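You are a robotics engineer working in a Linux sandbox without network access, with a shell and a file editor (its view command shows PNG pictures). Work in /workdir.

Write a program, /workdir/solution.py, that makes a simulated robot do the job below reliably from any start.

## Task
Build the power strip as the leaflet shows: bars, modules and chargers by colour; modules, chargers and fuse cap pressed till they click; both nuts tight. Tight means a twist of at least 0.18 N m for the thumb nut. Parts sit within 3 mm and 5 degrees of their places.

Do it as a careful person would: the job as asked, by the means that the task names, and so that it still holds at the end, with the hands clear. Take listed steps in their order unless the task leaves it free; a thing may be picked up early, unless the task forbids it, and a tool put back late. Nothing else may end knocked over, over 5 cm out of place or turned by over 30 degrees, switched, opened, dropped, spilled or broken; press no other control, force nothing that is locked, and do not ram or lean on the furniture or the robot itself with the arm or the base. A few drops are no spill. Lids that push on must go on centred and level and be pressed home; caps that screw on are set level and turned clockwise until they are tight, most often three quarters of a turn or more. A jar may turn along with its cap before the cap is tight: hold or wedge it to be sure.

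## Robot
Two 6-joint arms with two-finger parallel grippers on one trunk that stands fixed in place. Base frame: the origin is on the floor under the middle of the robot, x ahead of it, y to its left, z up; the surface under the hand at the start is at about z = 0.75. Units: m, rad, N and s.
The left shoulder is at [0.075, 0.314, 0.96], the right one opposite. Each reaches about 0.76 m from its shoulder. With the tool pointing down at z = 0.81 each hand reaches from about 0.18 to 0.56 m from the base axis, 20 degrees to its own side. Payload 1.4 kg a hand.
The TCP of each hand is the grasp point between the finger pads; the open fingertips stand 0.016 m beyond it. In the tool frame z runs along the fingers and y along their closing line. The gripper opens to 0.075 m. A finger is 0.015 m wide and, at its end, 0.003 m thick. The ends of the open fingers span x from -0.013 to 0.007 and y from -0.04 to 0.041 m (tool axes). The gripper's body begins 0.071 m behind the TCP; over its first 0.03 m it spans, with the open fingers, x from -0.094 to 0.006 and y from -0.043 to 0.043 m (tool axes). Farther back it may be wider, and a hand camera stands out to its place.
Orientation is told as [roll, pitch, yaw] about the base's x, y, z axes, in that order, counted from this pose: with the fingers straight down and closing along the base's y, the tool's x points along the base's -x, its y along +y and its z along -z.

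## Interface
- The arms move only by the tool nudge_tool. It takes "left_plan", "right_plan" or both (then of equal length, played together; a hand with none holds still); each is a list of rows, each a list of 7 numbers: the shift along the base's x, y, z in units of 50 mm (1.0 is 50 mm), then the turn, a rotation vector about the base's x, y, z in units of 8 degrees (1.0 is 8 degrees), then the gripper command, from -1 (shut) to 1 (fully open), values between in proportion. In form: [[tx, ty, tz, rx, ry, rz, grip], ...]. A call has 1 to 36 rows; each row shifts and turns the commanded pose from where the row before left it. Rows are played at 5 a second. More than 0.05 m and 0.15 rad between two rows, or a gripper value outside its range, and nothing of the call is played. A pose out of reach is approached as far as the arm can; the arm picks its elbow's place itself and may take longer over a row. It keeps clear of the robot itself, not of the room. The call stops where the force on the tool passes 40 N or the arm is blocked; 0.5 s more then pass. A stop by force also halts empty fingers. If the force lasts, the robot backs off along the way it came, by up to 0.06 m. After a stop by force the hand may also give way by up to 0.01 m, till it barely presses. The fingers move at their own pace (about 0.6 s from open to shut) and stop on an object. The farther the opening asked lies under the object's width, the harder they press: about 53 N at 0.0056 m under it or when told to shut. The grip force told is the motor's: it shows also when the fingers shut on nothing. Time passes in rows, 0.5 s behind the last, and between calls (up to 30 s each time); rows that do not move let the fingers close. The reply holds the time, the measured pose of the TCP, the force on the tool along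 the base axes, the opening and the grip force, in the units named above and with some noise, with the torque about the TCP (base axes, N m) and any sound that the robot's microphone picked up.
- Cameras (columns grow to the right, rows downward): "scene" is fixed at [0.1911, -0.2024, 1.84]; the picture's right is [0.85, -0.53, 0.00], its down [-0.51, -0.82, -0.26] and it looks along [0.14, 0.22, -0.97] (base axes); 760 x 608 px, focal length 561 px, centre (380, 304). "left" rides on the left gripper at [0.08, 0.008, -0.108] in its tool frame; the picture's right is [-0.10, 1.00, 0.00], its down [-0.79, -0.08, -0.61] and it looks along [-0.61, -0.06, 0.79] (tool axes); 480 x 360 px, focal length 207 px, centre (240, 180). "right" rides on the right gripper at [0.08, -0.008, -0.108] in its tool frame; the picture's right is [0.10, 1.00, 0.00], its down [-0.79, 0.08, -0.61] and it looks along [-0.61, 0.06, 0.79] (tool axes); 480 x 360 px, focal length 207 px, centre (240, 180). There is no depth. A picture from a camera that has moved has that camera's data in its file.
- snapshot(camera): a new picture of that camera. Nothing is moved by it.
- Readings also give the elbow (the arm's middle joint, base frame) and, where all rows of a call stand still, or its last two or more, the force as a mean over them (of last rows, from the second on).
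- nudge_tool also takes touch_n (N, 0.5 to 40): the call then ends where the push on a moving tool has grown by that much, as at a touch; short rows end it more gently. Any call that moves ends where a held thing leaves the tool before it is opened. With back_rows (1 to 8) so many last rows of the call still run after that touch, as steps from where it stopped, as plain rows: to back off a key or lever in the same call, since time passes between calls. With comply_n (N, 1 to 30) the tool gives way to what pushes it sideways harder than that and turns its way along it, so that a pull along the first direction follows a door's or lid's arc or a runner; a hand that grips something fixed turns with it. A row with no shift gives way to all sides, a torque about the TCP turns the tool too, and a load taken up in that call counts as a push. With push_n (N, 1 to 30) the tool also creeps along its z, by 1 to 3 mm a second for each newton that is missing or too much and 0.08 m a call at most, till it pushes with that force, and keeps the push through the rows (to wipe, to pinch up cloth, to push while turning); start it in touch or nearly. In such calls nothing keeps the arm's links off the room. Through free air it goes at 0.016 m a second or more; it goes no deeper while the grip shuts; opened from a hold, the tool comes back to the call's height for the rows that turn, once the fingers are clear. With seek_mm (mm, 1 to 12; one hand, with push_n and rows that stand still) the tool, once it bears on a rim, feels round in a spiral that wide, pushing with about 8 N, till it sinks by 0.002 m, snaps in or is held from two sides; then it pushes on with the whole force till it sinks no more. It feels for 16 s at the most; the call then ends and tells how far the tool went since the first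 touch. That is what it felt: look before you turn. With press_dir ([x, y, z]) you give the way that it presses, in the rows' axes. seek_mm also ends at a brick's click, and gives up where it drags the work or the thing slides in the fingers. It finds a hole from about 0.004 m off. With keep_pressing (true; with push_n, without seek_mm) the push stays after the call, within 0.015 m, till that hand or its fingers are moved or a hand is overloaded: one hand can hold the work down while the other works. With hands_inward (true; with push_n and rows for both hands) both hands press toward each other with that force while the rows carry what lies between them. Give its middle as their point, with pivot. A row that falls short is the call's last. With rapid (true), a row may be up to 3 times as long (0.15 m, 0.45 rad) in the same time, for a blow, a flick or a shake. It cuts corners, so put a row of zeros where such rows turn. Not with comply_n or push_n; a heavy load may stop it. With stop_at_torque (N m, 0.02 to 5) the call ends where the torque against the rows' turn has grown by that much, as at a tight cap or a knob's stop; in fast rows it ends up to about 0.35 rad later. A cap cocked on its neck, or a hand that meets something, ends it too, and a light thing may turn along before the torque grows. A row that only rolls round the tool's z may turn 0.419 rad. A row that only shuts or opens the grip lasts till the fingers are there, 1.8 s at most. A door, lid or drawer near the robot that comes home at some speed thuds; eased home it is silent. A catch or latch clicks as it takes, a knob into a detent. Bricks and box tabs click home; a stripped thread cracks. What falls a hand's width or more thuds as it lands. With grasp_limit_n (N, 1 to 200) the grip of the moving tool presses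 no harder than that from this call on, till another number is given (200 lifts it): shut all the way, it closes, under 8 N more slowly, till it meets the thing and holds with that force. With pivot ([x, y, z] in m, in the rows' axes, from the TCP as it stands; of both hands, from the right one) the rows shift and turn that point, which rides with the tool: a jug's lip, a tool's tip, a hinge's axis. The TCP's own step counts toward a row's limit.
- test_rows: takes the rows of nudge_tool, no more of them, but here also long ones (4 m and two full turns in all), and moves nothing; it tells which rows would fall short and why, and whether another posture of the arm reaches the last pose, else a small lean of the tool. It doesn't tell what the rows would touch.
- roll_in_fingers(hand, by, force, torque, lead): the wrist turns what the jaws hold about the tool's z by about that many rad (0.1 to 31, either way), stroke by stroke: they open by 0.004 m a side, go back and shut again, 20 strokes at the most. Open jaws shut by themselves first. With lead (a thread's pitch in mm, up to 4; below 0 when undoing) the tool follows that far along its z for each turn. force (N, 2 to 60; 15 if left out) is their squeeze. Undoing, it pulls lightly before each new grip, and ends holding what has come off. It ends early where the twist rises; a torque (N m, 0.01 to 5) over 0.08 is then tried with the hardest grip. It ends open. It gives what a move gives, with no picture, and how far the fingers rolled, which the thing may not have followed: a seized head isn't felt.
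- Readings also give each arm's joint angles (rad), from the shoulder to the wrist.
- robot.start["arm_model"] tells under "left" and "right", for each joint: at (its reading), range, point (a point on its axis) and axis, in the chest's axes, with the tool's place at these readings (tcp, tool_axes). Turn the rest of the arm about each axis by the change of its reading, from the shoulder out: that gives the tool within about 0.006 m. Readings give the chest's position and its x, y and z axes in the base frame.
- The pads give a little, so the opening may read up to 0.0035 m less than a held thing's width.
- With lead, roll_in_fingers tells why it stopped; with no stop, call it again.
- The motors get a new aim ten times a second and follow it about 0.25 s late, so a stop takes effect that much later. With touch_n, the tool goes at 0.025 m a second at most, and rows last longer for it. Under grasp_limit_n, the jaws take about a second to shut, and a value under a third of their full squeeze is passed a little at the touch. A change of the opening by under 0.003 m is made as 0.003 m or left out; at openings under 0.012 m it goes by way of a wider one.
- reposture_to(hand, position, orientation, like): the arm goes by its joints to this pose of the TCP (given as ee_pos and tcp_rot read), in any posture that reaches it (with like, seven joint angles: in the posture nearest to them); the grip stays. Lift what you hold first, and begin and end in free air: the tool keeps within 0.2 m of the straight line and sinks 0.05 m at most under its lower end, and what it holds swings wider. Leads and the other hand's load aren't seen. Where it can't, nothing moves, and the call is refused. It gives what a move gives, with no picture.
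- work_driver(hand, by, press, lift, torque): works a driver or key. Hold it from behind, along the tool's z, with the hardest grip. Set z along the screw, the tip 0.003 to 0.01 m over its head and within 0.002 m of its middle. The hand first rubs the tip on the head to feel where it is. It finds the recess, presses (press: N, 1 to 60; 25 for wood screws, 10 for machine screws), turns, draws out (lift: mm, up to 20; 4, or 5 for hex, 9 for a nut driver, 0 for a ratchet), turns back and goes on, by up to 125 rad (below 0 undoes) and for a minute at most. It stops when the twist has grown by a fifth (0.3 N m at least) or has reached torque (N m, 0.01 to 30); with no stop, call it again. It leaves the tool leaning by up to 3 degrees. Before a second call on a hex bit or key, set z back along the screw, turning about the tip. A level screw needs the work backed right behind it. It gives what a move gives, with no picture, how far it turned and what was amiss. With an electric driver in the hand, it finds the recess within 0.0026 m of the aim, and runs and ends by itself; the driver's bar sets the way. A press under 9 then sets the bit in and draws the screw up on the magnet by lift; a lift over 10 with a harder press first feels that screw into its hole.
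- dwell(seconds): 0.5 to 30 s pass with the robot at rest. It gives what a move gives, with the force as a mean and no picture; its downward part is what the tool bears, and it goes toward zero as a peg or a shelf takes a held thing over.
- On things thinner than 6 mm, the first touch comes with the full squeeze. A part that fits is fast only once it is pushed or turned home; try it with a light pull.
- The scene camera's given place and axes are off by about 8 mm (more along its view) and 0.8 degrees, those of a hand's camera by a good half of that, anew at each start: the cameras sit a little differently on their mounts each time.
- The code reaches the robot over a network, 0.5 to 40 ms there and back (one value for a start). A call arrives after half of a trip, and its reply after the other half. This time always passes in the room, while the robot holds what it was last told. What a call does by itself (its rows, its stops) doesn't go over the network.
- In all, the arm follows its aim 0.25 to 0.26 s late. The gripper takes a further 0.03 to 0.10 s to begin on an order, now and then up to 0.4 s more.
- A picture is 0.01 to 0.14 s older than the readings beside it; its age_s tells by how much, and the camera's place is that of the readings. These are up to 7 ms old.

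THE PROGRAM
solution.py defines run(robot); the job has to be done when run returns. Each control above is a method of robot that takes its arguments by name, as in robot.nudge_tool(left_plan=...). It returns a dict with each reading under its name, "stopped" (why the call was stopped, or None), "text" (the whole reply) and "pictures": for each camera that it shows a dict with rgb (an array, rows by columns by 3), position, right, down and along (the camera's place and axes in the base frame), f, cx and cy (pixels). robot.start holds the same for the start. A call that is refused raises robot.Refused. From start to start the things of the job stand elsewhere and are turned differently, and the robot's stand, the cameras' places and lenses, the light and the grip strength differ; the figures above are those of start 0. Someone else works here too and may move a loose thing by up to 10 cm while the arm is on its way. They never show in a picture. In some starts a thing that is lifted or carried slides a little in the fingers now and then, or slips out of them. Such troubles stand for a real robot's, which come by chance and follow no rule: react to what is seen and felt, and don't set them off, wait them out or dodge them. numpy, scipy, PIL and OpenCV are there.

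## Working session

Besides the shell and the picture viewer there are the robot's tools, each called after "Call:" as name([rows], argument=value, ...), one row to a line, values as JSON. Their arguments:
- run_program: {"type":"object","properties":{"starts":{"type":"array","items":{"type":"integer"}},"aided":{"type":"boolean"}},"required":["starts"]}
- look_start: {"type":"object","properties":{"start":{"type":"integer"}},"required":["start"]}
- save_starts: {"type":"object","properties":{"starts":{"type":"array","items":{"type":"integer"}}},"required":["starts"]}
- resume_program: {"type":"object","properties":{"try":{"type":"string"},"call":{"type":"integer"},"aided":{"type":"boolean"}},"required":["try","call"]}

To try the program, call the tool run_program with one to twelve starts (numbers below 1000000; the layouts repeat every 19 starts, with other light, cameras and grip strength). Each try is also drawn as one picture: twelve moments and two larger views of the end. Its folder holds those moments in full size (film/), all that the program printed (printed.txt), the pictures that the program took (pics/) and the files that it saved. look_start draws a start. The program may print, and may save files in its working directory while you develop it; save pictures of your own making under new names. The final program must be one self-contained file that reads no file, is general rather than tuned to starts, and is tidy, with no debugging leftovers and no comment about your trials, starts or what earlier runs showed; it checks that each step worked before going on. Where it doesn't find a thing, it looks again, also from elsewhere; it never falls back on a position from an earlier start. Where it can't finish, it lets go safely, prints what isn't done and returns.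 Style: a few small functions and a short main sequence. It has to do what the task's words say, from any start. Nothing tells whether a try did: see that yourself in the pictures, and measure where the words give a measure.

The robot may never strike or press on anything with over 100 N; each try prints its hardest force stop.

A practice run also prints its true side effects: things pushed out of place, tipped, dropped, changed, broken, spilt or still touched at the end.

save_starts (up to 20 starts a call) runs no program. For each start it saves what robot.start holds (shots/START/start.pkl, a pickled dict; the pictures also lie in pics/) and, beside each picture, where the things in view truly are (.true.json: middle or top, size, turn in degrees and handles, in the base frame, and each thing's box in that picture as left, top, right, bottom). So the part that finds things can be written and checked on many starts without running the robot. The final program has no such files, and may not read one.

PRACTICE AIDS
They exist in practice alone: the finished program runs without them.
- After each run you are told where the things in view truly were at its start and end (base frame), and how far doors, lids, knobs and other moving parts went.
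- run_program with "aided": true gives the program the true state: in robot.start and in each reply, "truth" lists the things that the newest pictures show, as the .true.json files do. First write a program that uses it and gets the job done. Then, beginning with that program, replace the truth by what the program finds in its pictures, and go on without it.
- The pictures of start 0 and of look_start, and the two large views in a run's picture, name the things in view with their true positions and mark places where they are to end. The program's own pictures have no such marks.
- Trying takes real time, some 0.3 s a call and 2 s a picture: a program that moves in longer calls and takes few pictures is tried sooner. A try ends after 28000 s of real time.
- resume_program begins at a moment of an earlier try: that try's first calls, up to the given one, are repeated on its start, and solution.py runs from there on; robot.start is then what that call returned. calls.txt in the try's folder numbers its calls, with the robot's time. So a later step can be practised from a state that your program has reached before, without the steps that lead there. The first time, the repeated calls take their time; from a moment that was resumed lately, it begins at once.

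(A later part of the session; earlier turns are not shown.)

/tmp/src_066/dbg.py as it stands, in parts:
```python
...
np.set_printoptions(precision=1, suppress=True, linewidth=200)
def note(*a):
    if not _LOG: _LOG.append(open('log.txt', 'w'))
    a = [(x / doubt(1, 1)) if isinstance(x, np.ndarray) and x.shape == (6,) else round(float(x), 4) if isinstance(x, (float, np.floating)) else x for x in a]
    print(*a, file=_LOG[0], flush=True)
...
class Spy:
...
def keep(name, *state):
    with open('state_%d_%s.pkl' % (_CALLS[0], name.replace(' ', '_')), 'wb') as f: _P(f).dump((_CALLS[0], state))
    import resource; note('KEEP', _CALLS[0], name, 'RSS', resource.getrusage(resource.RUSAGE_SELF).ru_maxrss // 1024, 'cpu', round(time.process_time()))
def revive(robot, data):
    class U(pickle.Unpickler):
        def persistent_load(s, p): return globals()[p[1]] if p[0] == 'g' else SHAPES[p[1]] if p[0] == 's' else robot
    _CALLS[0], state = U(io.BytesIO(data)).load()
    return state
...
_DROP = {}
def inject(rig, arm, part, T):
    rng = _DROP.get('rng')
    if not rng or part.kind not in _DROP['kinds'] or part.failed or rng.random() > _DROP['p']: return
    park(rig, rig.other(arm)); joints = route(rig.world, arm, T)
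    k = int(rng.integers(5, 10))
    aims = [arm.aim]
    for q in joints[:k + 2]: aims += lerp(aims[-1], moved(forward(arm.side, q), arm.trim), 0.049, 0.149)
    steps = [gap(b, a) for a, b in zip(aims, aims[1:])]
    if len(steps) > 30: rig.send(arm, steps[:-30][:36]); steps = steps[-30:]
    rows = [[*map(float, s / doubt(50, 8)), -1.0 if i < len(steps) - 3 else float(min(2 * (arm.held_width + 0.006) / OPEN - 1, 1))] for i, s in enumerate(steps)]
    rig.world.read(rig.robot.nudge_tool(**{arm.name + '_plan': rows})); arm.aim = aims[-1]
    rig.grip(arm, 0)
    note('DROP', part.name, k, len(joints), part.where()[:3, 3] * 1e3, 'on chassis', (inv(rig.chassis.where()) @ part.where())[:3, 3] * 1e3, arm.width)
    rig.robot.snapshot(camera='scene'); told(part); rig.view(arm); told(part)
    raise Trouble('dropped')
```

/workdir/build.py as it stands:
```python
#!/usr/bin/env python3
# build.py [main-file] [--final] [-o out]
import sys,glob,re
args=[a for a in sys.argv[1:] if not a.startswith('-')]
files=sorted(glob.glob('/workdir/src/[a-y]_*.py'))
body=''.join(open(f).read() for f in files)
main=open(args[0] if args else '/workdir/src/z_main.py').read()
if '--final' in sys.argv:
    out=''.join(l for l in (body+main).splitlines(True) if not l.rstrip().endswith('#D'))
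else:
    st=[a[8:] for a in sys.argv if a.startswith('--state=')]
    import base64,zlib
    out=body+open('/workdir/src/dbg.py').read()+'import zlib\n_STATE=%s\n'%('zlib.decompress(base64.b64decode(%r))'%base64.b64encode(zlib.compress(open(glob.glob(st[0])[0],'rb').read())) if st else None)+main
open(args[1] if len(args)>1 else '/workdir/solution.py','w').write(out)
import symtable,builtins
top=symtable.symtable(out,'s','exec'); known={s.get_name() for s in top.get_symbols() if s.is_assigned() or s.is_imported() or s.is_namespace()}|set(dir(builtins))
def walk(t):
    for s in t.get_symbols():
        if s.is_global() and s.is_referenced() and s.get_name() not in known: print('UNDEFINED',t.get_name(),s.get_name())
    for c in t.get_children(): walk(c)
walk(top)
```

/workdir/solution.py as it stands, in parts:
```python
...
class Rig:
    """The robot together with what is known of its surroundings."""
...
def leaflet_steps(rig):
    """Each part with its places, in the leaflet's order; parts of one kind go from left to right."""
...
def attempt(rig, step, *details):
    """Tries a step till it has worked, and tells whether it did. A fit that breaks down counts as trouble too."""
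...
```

Call:
run_program(starts=[284,257,18,37,56,75,94,10,29,48], aided=true)

```text
start 284: the program crashed; ended at 227 s after 177 calls; force stops 0; side effects: none; picture: runs/068_start284/film.png
truly, at the start (base frame, m): strip chassis middle [0.538, -0.029, 0.784], turned -87.0 degrees; brown bus bar middle [0.646, 0.162, 0.761], turned -87.0 degrees; green bus bar middle [0.711, 0.187, 0.759], turned -82.0 degrees; blue bus bar middle [0.613, 0.16, 0.761], turned -87.0 degrees; module deck middle [0.665, -0.227, 0.766], turned -93.0 degrees; face plate middle [0.414, -0.07, 0.764], turned -86.0 degrees; end block middle [0.399, -0.334, 0.76], turned -16.0 degrees; end block middle [0.407, -0.458, 0.76], turned 21.0 degrees; cartridge fuse middle [0.548, 0.307, 0.769], turned -87.0 degrees; fuse module middle [0.51, 0.358, 0.766], turned -109.0 degrees; lamp module middle [0.401, 0.243, 0.765], turned -86.0 degrees; white socket module middle [0.372, 0.32, 0.764], turned 121.0 degrees; red socket module middle [0.537, 0.217, 0.764], turned -2.0 degrees; blue socket module middle [0.377, 0.168, 0.764], turned -150.0 degrees; usb module middle [0.518, 0.463, 0.764], turned -156.0 degrees; thumb nut middle [0.574, -0.327, 0.758], turned -77.0 degrees
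truly, at the end (base frame, m): strip chassis middle [0.538, -0.029, 0.784], turned -87.0 degrees; brown bus bar middle [0.519, -0.03, 0.767], turned -87.0 degrees; green bus bar middle [0.538, -0.03, 0.767], turned -87.0 degrees; blue bus bar middle [0.613, 0.16, 0.761], turned -87.0 degrees; module deck middle [0.665, -0.227, 0.766], turned -93.0 degrees; face plate middle [0.414, -0.07, 0.764], turned -86.0 degrees; end block middle [0.399, -0.334, 0.76], turned -16.0 degrees; end block middle [0.407, -0.458, 0.76], turned 21.0 degrees; cartridge fuse middle [0.548, 0.307, 0.769], turned -87.0 degrees; fuse module middle [0.51, 0.358, 0.766], turned -109.0 degrees; lamp module middle [0.401, 0.243, 0.765], turned -86.0 degrees; blue socket module middle [0.377, 0.168, 0.764], turned -150.0 degrees; usb module middle [0.518, 0.463, 0.764], turned -156.0 degrees; thumb nut middle [0.574, -0.327, 0.758], turned -77.0 degrees; thumb nut middle [0.49, -0.253, 0.758], turned -94.0 degrees; fuse cap middle [0.427, 0.391, 0.762], turned 76.0 degrees
['brown bar', 'green bar'] True True
SystemError: experiment

start 257: the program crashed; ended at 206 s after 152 calls; force stops 0; side effects: none; picture: runs/068_start257/film.png
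truly, at the start (base frame, m): strip chassis middle [0.488, 0.121, 0.784], turned -87.0 degrees; brown bus bar middle [0.596, 0.312, 0.761], turned -87.0 degrees; green bus bar middle [0.678, 0.267, 0.759], turned -99.0 degrees; blue bus bar middle [0.563, 0.31, 0.761], turned -87.0 degrees; module deck middle [0.622, -0.085, 0.766], turned -90.0 degrees; face plate middle [0.372, 0.109, 0.764], turned -86.0 degrees; end block middle [0.389, -0.133, 0.76], turned -92.0 degrees; end block middle [0.39, -0.351, 0.76], turned -104.0 degrees; cartridge fuse middle [0.498, 0.457, 0.769], turned -87.0 degrees; fuse module middle [0.435, 0.49, 0.766], turned -44.0 degrees; lamp module middle [0.412, 0.399, 0.765], turned -67.0 degrees; white socket module middle [0.337, 0.458, 0.764], turned -25.0 degrees; red socket module middle [0.51, 0.398, 0.764], turned 1.0 degrees; blue socket module middle [0.341, 0.384, 0.764], turned -90.0 degrees; usb module middle [0.331, 0.593, 0.764], turned -124.0 degrees; thumb nut middle [0.463, -0.107, 0.758], turned -19.0 degrees
truly, at the end (base frame, m): strip chassis middle [0.488, 0.121, 0.784], turned -87.0 degrees; brown bus bar middle [0.469, 0.119, 0.767], turned 93.0 degrees; green bus bar middle [0.488, 0.12, 0.767], turned -87.0 degrees; blue bus bar middle [0.563, 0.31, 0.761], turned -87.0 degrees; module deck middle [0.622, -0.085, 0.766], turned -90.0 degrees; face plate middle [0.372, 0.109, 0.764], turned -86.0 degrees; end block middle [0.389, -0.133, 0.76], turned -92.0 degrees; end block middle [0.39, -0.351, 0.76], turned -104.0 degrees; fuse module middle [0.435, 0.49, 0.766], turned -44.0 degrees; lamp module middle [0.412, 0.399, 0.765], turned -67.0 degrees; white socket module middle [0.337, 0.458, 0.764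], turned -25.0 degrees; red socket module middle [0.51, 0.398, 0.764], turned 1.0 degrees; blue socket module middle [0.341, 0.384, 0.764], turned -90.0 degrees; usb module middle [0.331, 0.593, 0.764], turned -124.0 degrees; thumb nut middle [0.463, -0.107, 0.758], turned -19.0 degrees; thumb nut middle [0.337, -0.23, 0.758], turned -62.0 degrees
['brown bar', 'green bar'] True True
SystemError: experiment

start 18: the program crashed; ended at 233 s after 194 calls; force stops 0; side effects: none; picture: runs/068_start18/film.png
truly, at the start (base frame, m): strip chassis middle [0.538, -0.029, 0.784], turned -87.0 degrees; brown bus bar middle [0.646, 0.162, 0.761], turned -87.0 degrees; green bus bar middle [0.711, 0.187, 0.759], turned -82.0 degrees; blue bus bar middle [0.613, 0.16, 0.761], turned -87.0 degrees; module deck middle [0.665, -0.227, 0.766], turned -93.0 degrees; face plate middle [0.414, -0.07, 0.764], turned -86.0 degrees; end block middle [0.399, -0.334, 0.76], turned -16.0 degrees; end block middle [0.407, -0.458, 0.76], turned 21.0 degrees; cartridge fuse middle [0.548, 0.307, 0.769], turned -87.0 degrees; fuse module middle [0.51, 0.358, 0.766], turned -109.0 degrees; lamp module middle [0.401, 0.243, 0.765], turned -86.0 degrees; white socket module middle [0.372, 0.32, 0.764], turned 121.0 degrees; red socket module middle [0.537, 0.217, 0.764], turned -2.0 degrees; blue socket module middle [0.377, 0.168, 0.764], turned -150.0 degrees; usb module middle [0.518, 0.463, 0.764], turned -156.0 degrees; thumb nut middle [0.574, -0.327, 0.758], turned -77.0 degrees
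truly, at the end (base frame, m): strip chassis middle [0.538, -0.029, 0.784], turned -87.0 degrees; brown bus bar middle [0.518, -0.028, 0.767], turned -87.0 degrees; green bus bar middle [0.537, -0.028, 0.767], turned -87.0 degrees; blue bus bar middle [0.613, 0.16, 0.761], turned -87.0 degrees; module deck middle [0.665, -0.227, 0.766], turned -93.0 degrees; face plate middle [0.414, -0.07, 0.764], turned -86.0 degrees; end block middle [0.399, -0.334, 0.76], turned -16.0 degrees; end block middle [0.407, -0.458, 0.76], turned 21.0 degrees; cartridge fuse middle [0.548, 0.307, 0.769], turned -87.0 degrees; fuse module middle [0.51, 0.358, 0.766], turned -109.0 degrees; white socket module middle [0.372, 0.32, 0.764], turned 121.0 degrees; red socket module middle [0.537, 0.217, 0.764], turned -2.0 degrees; blue socket module middle [0.377, 0.168, 0.764], turned -150.0 degrees; usb module middle [0.518, 0.463, 0.764], turned -156.0 degrees; thumb nut middle [0.574, -0.327, 0.758], turned -77.0 degrees; thumb nut middle [0.49, -0.253, 0.758], turned -94.0 degrees
['brown bar', 'green bar'] True True
SystemError: experiment

start 37: the program crashed; ended at 213 s after 155 calls; force stops 0; side effects: none; picture: runs/068_start37/film.png
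truly, at the start (base frame, m): strip chassis middle [0.538, -0.029, 0.784], turned -87.0 degrees; brown bus bar middle [0.646, 0.162, 0.761], turned -87.0 degrees; green bus bar middle [0.711, 0.187, 0.759], turned -82.0 degrees; blue bus bar middle [0.613, 0.16, 0.761], turned -87.0 degrees; module deck middle [0.665, -0.227, 0.766], turned -93.0 degrees; face plate middle [0.414, -0.07, 0.764], turned -86.0 degrees; end block middle [0.399, -0.334, 0.76], turned -16.0 degrees; end block middle [0.407, -0.458, 0.76], turned 21.0 degrees; fuse module middle [0.51, 0.358, 0.766], turned -109.0 degrees; lamp module middle [0.401, 0.243, 0.765], turned -86.0 degrees; white socket module middle [0.372, 0.32, 0.764], turned 121.0 degrees; red socket module middle [0.537, 0.217, 0.764], turned -2.0 degrees; blue socket module middle [0.377, 0.168, 0.764], turned -150.0 degrees; usb module middle [0.518, 0.463, 0.764], turned -156.0 degrees; thumb nut middle [0.574, -0.327, 0.758], turned -77.0 degrees; thumb nut middle [0.49, -0.253, 0.758], turned -94.0 degrees
truly, at the end (base frame, m): strip chassis middle [0.538, -0.029, 0.784], turned -87.0 degrees; brown bus bar middle [0.519, -0.031, 0.767], turned -87.0 degrees; green bus bar middle [0.538, -0.029, 0.767], turned -87.0 degrees; blue bus bar middle [0.613, 0.16, 0.761], turned -87.0 degrees; module deck middle [0.665, -0.227, 0.766], turned -93.0 degrees; face plate middle [0.414, -0.07, 0.764], turned -86.0 degrees; end block middle [0.399, -0.334, 0.76], turned -16.0 degrees; end block middle [0.407, -0.458, 0.76], turned 21.0 degrees; fuse module middle [0.51, 0.358, 0.766], turned -109.0 degrees; lamp module middle [0.401, 0.243, 0.765], turned -86.0 degrees; white socket module middle [0.372, 0.32, 0.764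], turned 121.0 degrees; red socket module middle [0.537, 0.217, 0.764], turned -2.0 degrees; usb module middle [0.518, 0.463, 0.764], turned -156.0 degrees; thumb nut middle [0.574, -0.327, 0.758], turned -77.0 degrees; thumb nut middle [0.49, -0.253, 0.758], turned -94.0 degrees; fuse cap middle [0.427, 0.391, 0.762], turned 76.0 degrees
['brown bar', 'green bar'] True True
SystemError: experiment

start 56: the program crashed; ended at 206 s after 150 calls; force stops 0; side effects: none; picture: runs/068_start56/film.png
truly, at the start (base frame, m): strip chassis middle [0.538, -0.029, 0.784], turned -87.0 degrees; brown bus bar middle [0.646, 0.162, 0.761], turned -87.0 degrees; green bus bar middle [0.711, 0.187, 0.759], turned -82.0 degrees; blue bus bar middle [0.613, 0.16, 0.761], turned -87.0 degrees; module deck middle [0.665, -0.227, 0.766], turned -93.0 degrees; face plate middle [0.414, -0.07, 0.764], turned -86.0 degrees; end block middle [0.399, -0.334, 0.76], turned -16.0 degrees; end block middle [0.407, -0.458, 0.76], turned 21.0 degrees; cartridge fuse middle [0.548, 0.307, 0.769], turned -87.0 degrees; fuse module middle [0.51, 0.358, 0.766], turned -109.0 degrees; lamp module middle [0.401, 0.243, 0.765], turned -86.0 degrees; white socket module middle [0.372, 0.32, 0.764], turned 121.0 degrees; red socket module middle [0.537, 0.217, 0.764], turned -2.0 degrees; blue socket module middle [0.377, 0.168, 0.764], turned -150.0 degrees; usb module middle [0.518, 0.463, 0.764], turned -156.0 degrees; thumb nut middle [0.574, -0.327, 0.758], turned -77.0 degrees
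truly, at the end (base frame, m): strip chassis middle [0.538, -0.029, 0.784], turned -87.0 degrees; brown bus bar middle [0.519, -0.031, 0.767], turned -87.0 degrees; green bus bar middle [0.537, -0.029, 0.767], turned -87.0 degrees; blue bus bar middle [0.613, 0.16, 0.761], turned -87.0 degrees; module deck middle [0.665, -0.227, 0.766], turned -93.0 degrees; face plate middle [0.414, -0.07, 0.764], turned -86.0 degrees; end block middle [0.399, -0.334, 0.76], turned -16.0 degrees; end block middle [0.407, -0.458, 0.76], turned 21.0 degrees; fuse module middle [0.51, 0.358, 0.766], turned -109.0 degrees; lamp module middle [0.401, 0.243, 0.765], turned -86.0 degrees; white socket module middle [0.372, 0.32, 0.764], turned 121.0 degrees; red socket module middle [0.537, 0.217, 0.764], turned -2.0 degrees; usb module middle [0.518, 0.463, 0.764], turned -156.0 degrees; thumb nut middle [0.574, -0.327, 0.758], turned -77.0 degrees; thumb nut middle [0.49, -0.253, 0.758], turned -94.0 degrees; fuse cap middle [0.427, 0.391, 0.762], turned 76.0 degrees
['brown bar', 'green bar'] True True
SystemError: experiment

start 75: the program crashed; ended at 220 s after 173 calls; force stops 0; side effects: none; picture: runs/068_start75/film.png
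truly, at the start (base frame, m): strip chassis middle [0.538, -0.029, 0.784], turned -87.0 degrees; brown bus bar middle [0.646, 0.162, 0.761], turned -87.0 degrees; green bus bar middle [0.711, 0.187, 0.759], turned -82.0 degrees; blue bus bar middle [0.613, 0.16, 0.761], turned -87.0 degrees; module deck middle [0.665, -0.227, 0.766], turned -93.0 degrees; face plate middle [0.414, -0.07, 0.764], turned -86.0 degrees; end block middle [0.399, -0.334, 0.76], turned -16.0 degrees; end block middle [0.407, -0.458, 0.76], turned 21.0 degrees; cartridge fuse middle [0.548, 0.307, 0.769], turned -87.0 degrees; fuse module middle [0.51, 0.358, 0.766], turned -109.0 degrees; lamp module middle [0.401, 0.243, 0.765], turned -86.0 degrees; white socket module middle [0.372, 0.32, 0.764], turned 121.0 degrees; red socket module middle [0.537, 0.217, 0.764], turned -2.0 degrees; blue socket module middle [0.377, 0.168, 0.764], turned -150.0 degrees; usb module middle [0.518, 0.463, 0.764], turned -156.0 degrees; thumb nut middle [0.574, -0.327, 0.758], turned -77.0 degrees
truly, at the end (base frame, m): strip chassis middle [0.538, -0.029, 0.784], turned -87.0 degrees; brown bus bar middle [0.519, -0.031, 0.767], turned -87.0 degrees; green bus bar middle [0.537, -0.03, 0.767], turned -87.0 degrees; blue bus bar middle [0.613, 0.16, 0.761], turned -87.0 degrees; module deck middle [0.665, -0.227, 0.766], turned -93.0 degrees; face plate middle [0.414, -0.07, 0.764], turned -86.0 degrees; end block middle [0.399, -0.334, 0.76], turned -16.0 degrees; end block middle [0.407, -0.458, 0.76], turned 21.0 degrees; cartridge fuse middle [0.548, 0.307, 0.769], turned -87.0 degrees; fuse module middle [0.51, 0.358, 0.766], turned -109.0 degrees; lamp module middle [0.401, 0.243, 0.765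], turned -86.0 degrees; white socket module middle [0.372, 0.32, 0.764], turned 121.0 degrees; blue socket module middle [0.377, 0.168, 0.764], turned -150.0 degrees; usb module middle [0.518, 0.463, 0.764], turned -156.0 degrees; thumb nut middle [0.574, -0.327, 0.758], turned -77.0 degrees; thumb nut middle [0.49, -0.253, 0.758], turned -94.0 degrees
['brown bar', 'green bar'] True True
SystemError: experiment

start 94: the program crashed; ended at 206 s after 158 calls; force stops 0; side effects: none; picture: runs/068_start94/film.png
truly, at the start (base frame, m): strip chassis middle [0.538, -0.029, 0.784], turned -87.0 degrees; brown bus bar middle [0.646, 0.162, 0.761], turned -87.0 degrees; green bus bar middle [0.711, 0.187, 0.759], turned -82.0 degrees; blue bus bar middle [0.613, 0.16, 0.761], turned -87.0 degrees; module deck middle [0.665, -0.227, 0.766], turned -93.0 degrees; face plate middle [0.414, -0.07, 0.764], turned -86.0 degrees; end block middle [0.399, -0.334, 0.76], turned -16.0 degrees; end block middle [0.407, -0.458, 0.76], turned 21.0 degrees; fuse module middle [0.51, 0.358, 0.766], turned -109.0 degrees; lamp module middle [0.401, 0.243, 0.765], turned -86.0 degrees; white socket module middle [0.372, 0.32, 0.764], turned 121.0 degrees; red socket module middle [0.537, 0.217, 0.764], turned -2.0 degrees; blue socket module middle [0.377, 0.168, 0.764], turned -150.0 degrees; usb module middle [0.518, 0.463, 0.764], turned -156.0 degrees; thumb nut middle [0.574, -0.327, 0.758], turned -77.0 degrees; thumb nut middle [0.49, -0.253, 0.758], turned -94.0 degrees
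truly, at the end (base frame, m): strip chassis middle [0.538, -0.029, 0.784], turned -87.0 degrees; brown bus bar middle [0.519, -0.031, 0.767], turned -87.0 degrees; green bus bar middle [0.538, -0.03, 0.767], turned -87.0 degrees; blue bus bar middle [0.613, 0.16, 0.761], turned -87.0 degrees; module deck middle [0.665, -0.227, 0.766], turned -93.0 degrees; face plate middle [0.414, -0.07, 0.764], turned -86.0 degrees; end block middle [0.399, -0.334, 0.76], turned -16.0 degrees; end block middle [0.407, -0.458, 0.76], turned 21.0 degrees; fuse module middle [0.51, 0.358, 0.766], turned -109.0 degrees; lamp module middle [0.401, 0.243, 0.765], turned -86.0 degrees; white socket module middle [0.372, 0.32, 0.764], turned 121.0 degrees; red socket module middle [0.537, 0.217, 0.764], turned -2.0 degrees; blue socket module middle [0.377, 0.168, 0.764], turned -150.0 degrees; usb module middle [0.518, 0.463, 0.764], turned -156.0 degrees; thumb nut middle [0.574, -0.327, 0.758], turned -77.0 degrees; thumb nut middle [0.49, -0.253, 0.758], turned -94.0 degrees
['brown bar', 'green bar'] True True
SystemError: experiment

start 10: the program crashed; ended at 237 s after 180 calls; force stops 0; side effects: none; picture: runs/068_start10/film.png
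truly, at the start (base frame, m): strip chassis middle [0.488, 0.121, 0.784], turned -87.0 degrees; brown bus bar middle [0.596, 0.312, 0.761], turned -87.0 degrees; green bus bar middle [0.678, 0.267, 0.759], turned -99.0 degrees; blue bus bar middle [0.563, 0.31, 0.761], turned -87.0 degrees; module deck middle [0.622, -0.085, 0.766], turned -90.0 degrees; face plate middle [0.372, 0.109, 0.764], turned -86.0 degrees; end block middle [0.389, -0.133, 0.76], turned -92.0 degrees; end block middle [0.39, -0.351, 0.76], turned -104.0 degrees; cartridge fuse middle [0.498, 0.457, 0.769], turned -87.0 degrees; fuse module middle [0.435, 0.49, 0.766], turned -44.0 degrees; lamp module middle [0.412, 0.399, 0.765], turned -67.0 degrees; white socket module middle [0.337, 0.458, 0.764], turned -25.0 degrees; red socket module middle [0.51, 0.398, 0.764], turned 1.0 degrees; blue socket module middle [0.341, 0.384, 0.764], turned -90.0 degrees; usb module middle [0.331, 0.593, 0.764], turned -124.0 degrees; thumb nut middle [0.463, -0.107, 0.758], turned -19.0 degrees
truly, at the end (base frame, m): strip chassis middle [0.488, 0.121, 0.784], turned -87.0 degrees; brown bus bar middle [0.469, 0.119, 0.767], turned 93.0 degrees; green bus bar middle [0.488, 0.12, 0.767], turned -87.0 degrees; blue bus bar middle [0.563, 0.31, 0.761], turned -87.0 degrees; module deck middle [0.622, -0.085, 0.766], turned -90.0 degrees; face plate middle [0.372, 0.109, 0.764], turned -86.0 degrees; end block middle [0.389, -0.133, 0.76], turned -92.0 degrees; end block middle [0.39, -0.351, 0.76], turned -104.0 degrees; fuse module middle [0.435, 0.49, 0.766], turned -44.0 degrees; lamp module middle [0.412, 0.399, 0.765], turned -67.0 degrees; white socket module middle [0.337, 0.458, 0.764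], turned -25.0 degrees; red socket module middle [0.51, 0.398, 0.764], turned 1.0 degrees; blue socket module middle [0.341, 0.384, 0.764], turned -90.0 degrees; usb module middle [0.331, 0.593, 0.764], turned -124.0 degrees; thumb nut middle [0.463, -0.107, 0.758], turned -19.0 degrees; thumb nut middle [0.337, -0.23, 0.758], turned -62.0 degrees
['brown bar', 'green bar'] True True
SystemError: experiment

start 29: the program crashed; ended at 205 s after 146 calls; force stops 0; side effects: none; picture: runs/068_start29/film.png
truly, at the start (base frame, m): strip chassis middle [0.488, 0.121, 0.784], turned -87.0 degrees; brown bus bar middle [0.596, 0.312, 0.761], turned -87.0 degrees; green bus bar middle [0.678, 0.267, 0.759], turned -99.0 degrees; blue bus bar middle [0.563, 0.31, 0.761], turned -87.0 degrees; module deck middle [0.622, -0.085, 0.766], turned -90.0 degrees; face plate middle [0.372, 0.109, 0.764], turned -86.0 degrees; end block middle [0.389, -0.133, 0.76], turned -92.0 degrees; end block middle [0.39, -0.351, 0.76], turned -104.0 degrees; fuse module middle [0.435, 0.49, 0.766], turned -44.0 degrees; lamp module middle [0.412, 0.399, 0.765], turned -67.0 degrees; white socket module middle [0.337, 0.458, 0.764], turned -25.0 degrees; red socket module middle [0.51, 0.398, 0.764], turned 1.0 degrees; blue socket module middle [0.341, 0.384, 0.764], turned -90.0 degrees; usb module middle [0.331, 0.593, 0.764], turned -124.0 degrees; thumb nut middle [0.463, -0.107, 0.758], turned -19.0 degrees; thumb nut middle [0.337, -0.23, 0.758], turned -62.0 degrees
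truly, at the end (base frame, m): strip chassis middle [0.488, 0.121, 0.784], turned -87.0 degrees; brown bus bar middle [0.469, 0.119, 0.767], turned 93.0 degrees; green bus bar middle [0.488, 0.12, 0.767], turned -87.0 degrees; blue bus bar middle [0.563, 0.31, 0.761], turned -87.0 degrees; module deck middle [0.622, -0.085, 0.766], turned -90.0 degrees; face plate middle [0.372, 0.109, 0.764], turned -86.0 degrees; end block middle [0.389, -0.133, 0.76], turned -92.0 degrees; end block middle [0.39, -0.351, 0.76], turned -104.0 degrees; fuse module middle [0.435, 0.49, 0.766], turned -44.0 degrees; lamp module middle [0.412, 0.399, 0.765], turned -67.0 degrees; white socket module middle [0.337, 0.458, 0.764], turned -25.0 degrees; red socket module middle [0.51, 0.398, 0.764], turned 1.0 degrees; usb module middle [0.331, 0.593, 0.764], turned -124.0 degrees; thumb nut middle [0.463, -0.107, 0.758], turned -19.0 degrees; fuse cap middle [0.532, 0.619, 0.762], turned -100.0 degrees; white test charger middle [0.392, -0.267, 0.761], turned 89.0 degrees
['brown bar', 'green bar'] True True
SystemError: experiment

start 48: the program crashed; ended at 214 s after 171 calls; force stops 0; side effects: none; picture: runs/068_start48/film.png
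truly, at the start (base frame, m): strip chassis middle [0.488, 0.121, 0.784], turned -87.0 degrees; brown bus bar middle [0.596, 0.312, 0.761], turned -87.0 degrees; green bus bar middle [0.678, 0.267, 0.759], turned -99.0 degrees; blue bus bar middle [0.563, 0.31, 0.761], turned -87.0 degrees; module deck middle [0.622, -0.085, 0.766], turned -90.0 degrees; face plate middle [0.372, 0.109, 0.764], turned -86.0 degrees; end block middle [0.389, -0.133, 0.76], turned -92.0 degrees; end block middle [0.39, -0.351, 0.76], turned -104.0 degrees; fuse module middle [0.435, 0.49, 0.766], turned -44.0 degrees; lamp module middle [0.412, 0.399, 0.765], turned -67.0 degrees; white socket module middle [0.337, 0.458, 0.764], turned -25.0 degrees; red socket module middle [0.51, 0.398, 0.764], turned 1.0 degrees; blue socket module middle [0.341, 0.384, 0.764], turned -90.0 degrees; usb module middle [0.331, 0.593, 0.764], turned -124.0 degrees; thumb nut middle [0.463, -0.107, 0.758], turned -19.0 degrees; thumb nut middle [0.337, -0.23, 0.758], turned -62.0 degrees
truly, at the end (base frame, m): strip chassis middle [0.488, 0.121, 0.784], turned -87.0 degrees; brown bus bar middle [0.468, 0.12, 0.767], turned 93.0 degrees; green bus bar middle [0.487, 0.12, 0.767], turned -87.0 degrees; blue bus bar middle [0.563, 0.31, 0.761], turned -87.0 degrees; module deck middle [0.622, -0.085, 0.766], turned -90.0 degrees; face plate middle [0.372, 0.109, 0.764], turned -86.0 degrees; end block middle [0.389, -0.133, 0.76], turned -92.0 degrees; end block middle [0.39, -0.351, 0.76], turned -104.0 degrees; fuse module middle [0.435, 0.49, 0.766], turned -44.0 degrees; lamp module middle [0.412, 0.399, 0.765], turned -67.0 degrees; white socket module middle [0.337, 0.458, 0.764], turned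 -25.0 degrees; red socket module middle [0.51, 0.398, 0.764], turned 1.0 degrees; blue socket module middle [0.341, 0.384, 0.764], turned -90.0 degrees; usb module middle [0.331, 0.593, 0.764], turned -124.0 degrees; thumb nut middle [0.463, -0.107, 0.758], turned -19.0 degrees; fuse cap middle [0.532, 0.619, 0.762], turned -100.0 degrees
['brown bar', 'green bar'] True True
SystemError: experiment
```

```bash
cd /workdir && export OMP_NUM_THREADS=1 && cat > exp/m_drop3.py <<'EOF'
def run(robot):
    robot = Spy(robot)
    try:
        if _STATE: rig, = revive(robot, _STATE)
        else:
            rig = Rig(robot); assert attempt(rig, take_stock); rig.steps = leaflet_steps(rig)[:3]; keep('stock', rig)
            rng = np.random.default_rng(int(robot.start['pictures']['scene']['rgb'].sum()))
            _DROP.update(rng=rng, p=0.9, kinds=('bar',))
        while rig.steps:
            if not attempt(rig, install_next, rig.steps):
                print('FAILED', rig.steps[0][0].name); note('FAILED', rig.steps[0][0].name); break
        attempt(rig, withdraw)
    except Exception as e:
        import traceback; note(traceback.format_exc()); print('EXC', repr(e)[:200])
    __import__('sys').stdout.flush(); __import__('sys').tracebacklimit = 0; raise SystemError('experiment')
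EOF
sed -i 's/k = int(rng.integers(5, 10))/k = int(rng.integers(3, 10))/' src/dbg.py; sed -i 's/^def note(\*a):/_print = print\ndef print(*a, **k):\n    if a[:1] != ("Trouble:",): _print(*a, **k)\ndef note(*a):/' src/dbg.py; python3 build.py exp/m_drop3.py solution.py; cat src/h_find.py | sed -n 95,251p
```

```text
        best_yaw[score > best], best = yaw, np.maximum(best, score)
    peaks = np.argwhere((best > 0) & (best == cv2.dilate(best, np.ones((9, 9)))))
    peaks = peaks[np.argsort(-best[tuple(peaks.T)])[:20]]
    return [(best[i, j], pose([*GRID[i, j], 0]) @ turned(Z, best_yaw[i, j]) @ rest) for i, j in peaks]


def lying(shape, axes=np.eye(4), height=0.0):
    """The pose of a shape so turned that rests this many millimetres over the table."""
    return pose(Z * (TABLE + height * MM - apply(axes, shape.corners)[:, 2].min())) @ axes


def lying_doubt(part, mm, degrees, askew=1):
    turns = (1.5 * askew, 0.4 * askew, degrees / 4) if part.long else (0.6 * askew, 0.6 * askew, degrees)
    return doubt((mm, mm, 0.4 + 0.4 * askew), turns)


def usual_rests(part):
    upright = np.eye(4)
    ways = {"chassis": [(upright, 2)], "deck": [(upright, 12)], "plate": [(upright, 12)], "fuse": [(upright, 3)],
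            "bar": [(upright, 1.5), (turned(X, 90), 0)], "charger": [(upright, 4), (turned(Y, 90), 0)]}
    return [lying(part.shape, *way) for way in ways.get(part.kind, [(upright, 0)])]


def fallen_rests(part):
    """The further ways in which a part may come to lie once it has been moved."""
    flat, side, end = (np.eye(4), 0), (turned(X, 90), 0), (turned(Y, 90), 0)
    ways = {"bar": [(turned(X, 90), 8)], "deck": [flat], "plate": [flat], "charger": [side],
            "module": [side, end], "block": [side, end], "nut": [(turned(Y, 90) @ turned(Z, 22.5), 0)]}
    return [lying(part.shape, *way) for way in ways.get(part.kind, [end])]


def leaning_on(chassis, part):
    """Guesses at a board that has slid off the chassis and leans on its side."""
    places = product(range(-75, 76, 25), ENDS, ((64, 10, 12), (52, 19, 33))) if part.kind in ("deck", "plate") else []
    return [(chassis.where() @ shifted(x, side * y, z) @ turned(X, -side * roll), doubt((5, 9, 3), (1, 8, 1)))
            for x, side, (y, z, roll) in places]


def best_views(world, views, points):
    return sorted(views, key=lambda view: -(clarity(world, view, points[None])[1] ** 0.2).mean())


def agreement(world, views, part, count):
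    """Fits a part to the views that show it best, and tells how well its edges and colours are borne out."""
    views, shares, votes = best_views(world, views, apply(part.where(), part.shape.corners))[:count + 2], [], [np.zeros((0, 2))]
    for view in views:
        world.recall(view.postures)
        share = world.see(view.arm, view, part)
        shares += [] if share is None else [share]
        if len(shares) == count or (len(shares) >= 2 and max(shares) < 0.35):
            break
    for view in views if sum(shares) > 0.5 else []:
        camera = camera_of(world, view)
        votes.append(colour_votes(view, part.shape, inv(camera) @ part.where(), world.scene(camera, part)))
    return sum(shares) / max(len(shares), min(2, len(views))) * colour_fit(np.vstack(votes))


def overlaps(world, part, T):
    """Tells whether a part at this pose would lie within the table or another thing."""
    middle, margin = apply(T, part.shape.body.mean(0)), np.ptp(part.shape.body, axis=0).min() / 3
    inner = [(apply(inv(other.where()), middle), other.shape.body) for other in world.parts if other is not part]
    sunken = apply(T, part.shape.corners)[:, 2].min() < TABLE - 7 * MM
    return sunken or any(((point > body.min(0) - margin) & (point < body.max(0) + margin)).all() for point, body in inner)


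def settle_on(world, views, part, guesses, record=0.5):
    """Puts a part where the best of the guesses, each a pose and its doubt, leads. Tells whether any fits the views."""
    world.forget(part)
    before = best = world.saved()
    for T, spread in guesses:
        world.restore(before)
        world.put(part, None, T, spread)
        share = agreement(world, views, part, 4) - 0.01 * (spread[4] / DEG - 0.6)
        note("guess", part.name, T[:3, 3] * 1e3, T[2, :3], share)  #D
        if share > record and not (part.dropped and overlaps(world, part, part.where())):
            record, best = share, world.saved()
    world.restore(best)
    return part in world.parts


def unknown(world, views, margin=1):
    return {view: uncovered(view, world.scene(camera_of(world, view)), margin) for view in views}


def guesses_in(world, views, part, rests, region, spread, masked=True):
    """Guesses at where a part lies in one of these ways."""
    masks, poses = masked and unknown(world, views), []
    for rest in rests:
        found = likely_poses(world, views, part.shape, rest, region, masks)
        found = [(score, T) for score, T in found if not overlaps(world, part, T)]
        poses += [T for score, T in found[:5] if score > max(found[0][0] - 0.15, 0.07)]
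        note("discover", part.name, [round(float(g[0]), 2) for g in found[:5]])  #D
    return [(other, spread) for T in poses for other in lookalikes(part, T)]


def lookalikes(part, T):
    """A pose, and those that are easily mistaken for it."""
    if part.kind == "bar" and (T[2, 2] > 0.5 or T[2, 3] < TABLE + 3 * MM):
        return [pose([*T[:2, 3], 0]) @ turned(Z, heading(T[:3, 0])) @ rest for rest in usual_rests(part)]
    yaws = (0,) if part.long else (0, 180) if T[2, 2] < 0.5 else (0, 90) if part.kind == "module" else (0,)
    middle = pose(apply(T, part.shape.body.mean(0)))
    return [middle @ turned(Z, yaw) @ inv(middle) @ T for yaw in yaws]


def markings(view, shape, T):
    """How well the picture shows the markings on the top of a module at this pose before the camera."""
    line = np.arange(-19, 19.5, 0.5)
    pixels = np.float32(view.pixels(apply(T, np.array([(x, y, 28) for x in line for y in line]) * MM)))
    seen = cv2.remap(view.image, pixels.reshape(len(line), -1, 2), None, cv2.INTER_LINEAR)
    expected = np.float32(first_hit(view, [(shape, T)], pixels)[1] @ OPPONENT.T).reshape(seen.shape)
    seen, expected = [cv2.GaussianBlur(top, (0, 0), 1) - cv2.GaussianBlur(top, (0, 0), 5) for top in (seen, expected)]
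    return cv2.matchTemplate(seen, expected[5:-5, 5:-5], cv2.TM_CCOEFF_NORMED).max()


TUMBLES = [turned(Z, yaw) @ turned(axis, tilt) for axis, tilt, yaws in
           ((X, 0, 180), (X, 45, 360), (Y, 45, 360), (X, 90, 180), (Y, 90, 180)) for yaw in range(0, yaws, yaws // 6)]
FLIPS = [turned(X, roll) @ turned(Z, yaw) for roll in (0, 180) for yaw in (0, 90)]


def support(sights, shape, T):
    """By how much the edges that bear a pose out outweigh those that are missing."""
    seen = [(visible_edges(view, shape, frame @ T, others), frame @ T) for view, frame, others in sights]
    return sum(edges.weight.sum() * (edges.scores(shown[None], 1.0)[0] - 0.3) for edges, shown in seen if len(edges.points))


def tumbled(world, views, part, place):
    """A guess at how a small part lies that may be turned any way about a place. A block is alike from above and below."""
    middle = pose(part.shape.middle)
    poses, views = [pose(place) @ inv(middle)], best_views(world, views, place + part.shape.corners - part.shape.middle)[:3]
    sights = [(view, inv(camera_of(world, view)), world.scene(camera_of(world, view), part)) for view in views]
    for turns, spread in ((TUMBLES, doubt(7, 13)), (FLIPS, doubt(2.5, 5))):
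        poses = [best_guess(sights, part.shape, T @ middle @ axes @ inv(middle), np.diag(spread ** 2))
                 for T in poses for axes in turns]
        poses = sorted(poses, key=lambda T: -support(sights, part.shape, T))[:3]
    return poses[0] @ middle @ turned(X, 180 * (part.kind == "block" and tilt(poses[0]) > 90)) @ inv(middle), doubt(1.5, 3)


def with_tumbles(world, views, part, guesses):
    """Some guesses and, for each of their places, the best of all ways to lie there. The fuse is too slim for that."""
    places = [apply(T, part.shape.middle) for T, _ in guesses if part.kind != "fuse"]
    apart = [place for k, place in enumerate(places) if all(size(place - other) > 0.018 for other in places[:k])]
    return guesses + [tumbled(world, views, part, place) for place in apart]


def find_leaflet(world, views, leaflet):
    """Adds the leaflet, which stands behind the work, as an obstacle."""
    foot, behind = SHAPES["leaflet foot"], GRID[..., 0] - max(part.where()[0, 3] for part in world.parts if part.long)
    found = likely_poses(world, views, foot, lying(foot), (behind > 0.03) & (behind < 0.22), unknown(world, views, 4))
    for T in [T for _, T in found if abs(T[0, 0]) > 0.8][:1]:
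        world.put(leaflet, None, T @ turned(Z, 0 if T[0, 0] > 0 else 180), doubt(1, 1))


def beside(chassis):
    """The cells where parts may lie: not far in front of the chassis, where the table ends."""
    return GRID[..., 0] > chassis.where()[0, 3] - 0.21
```

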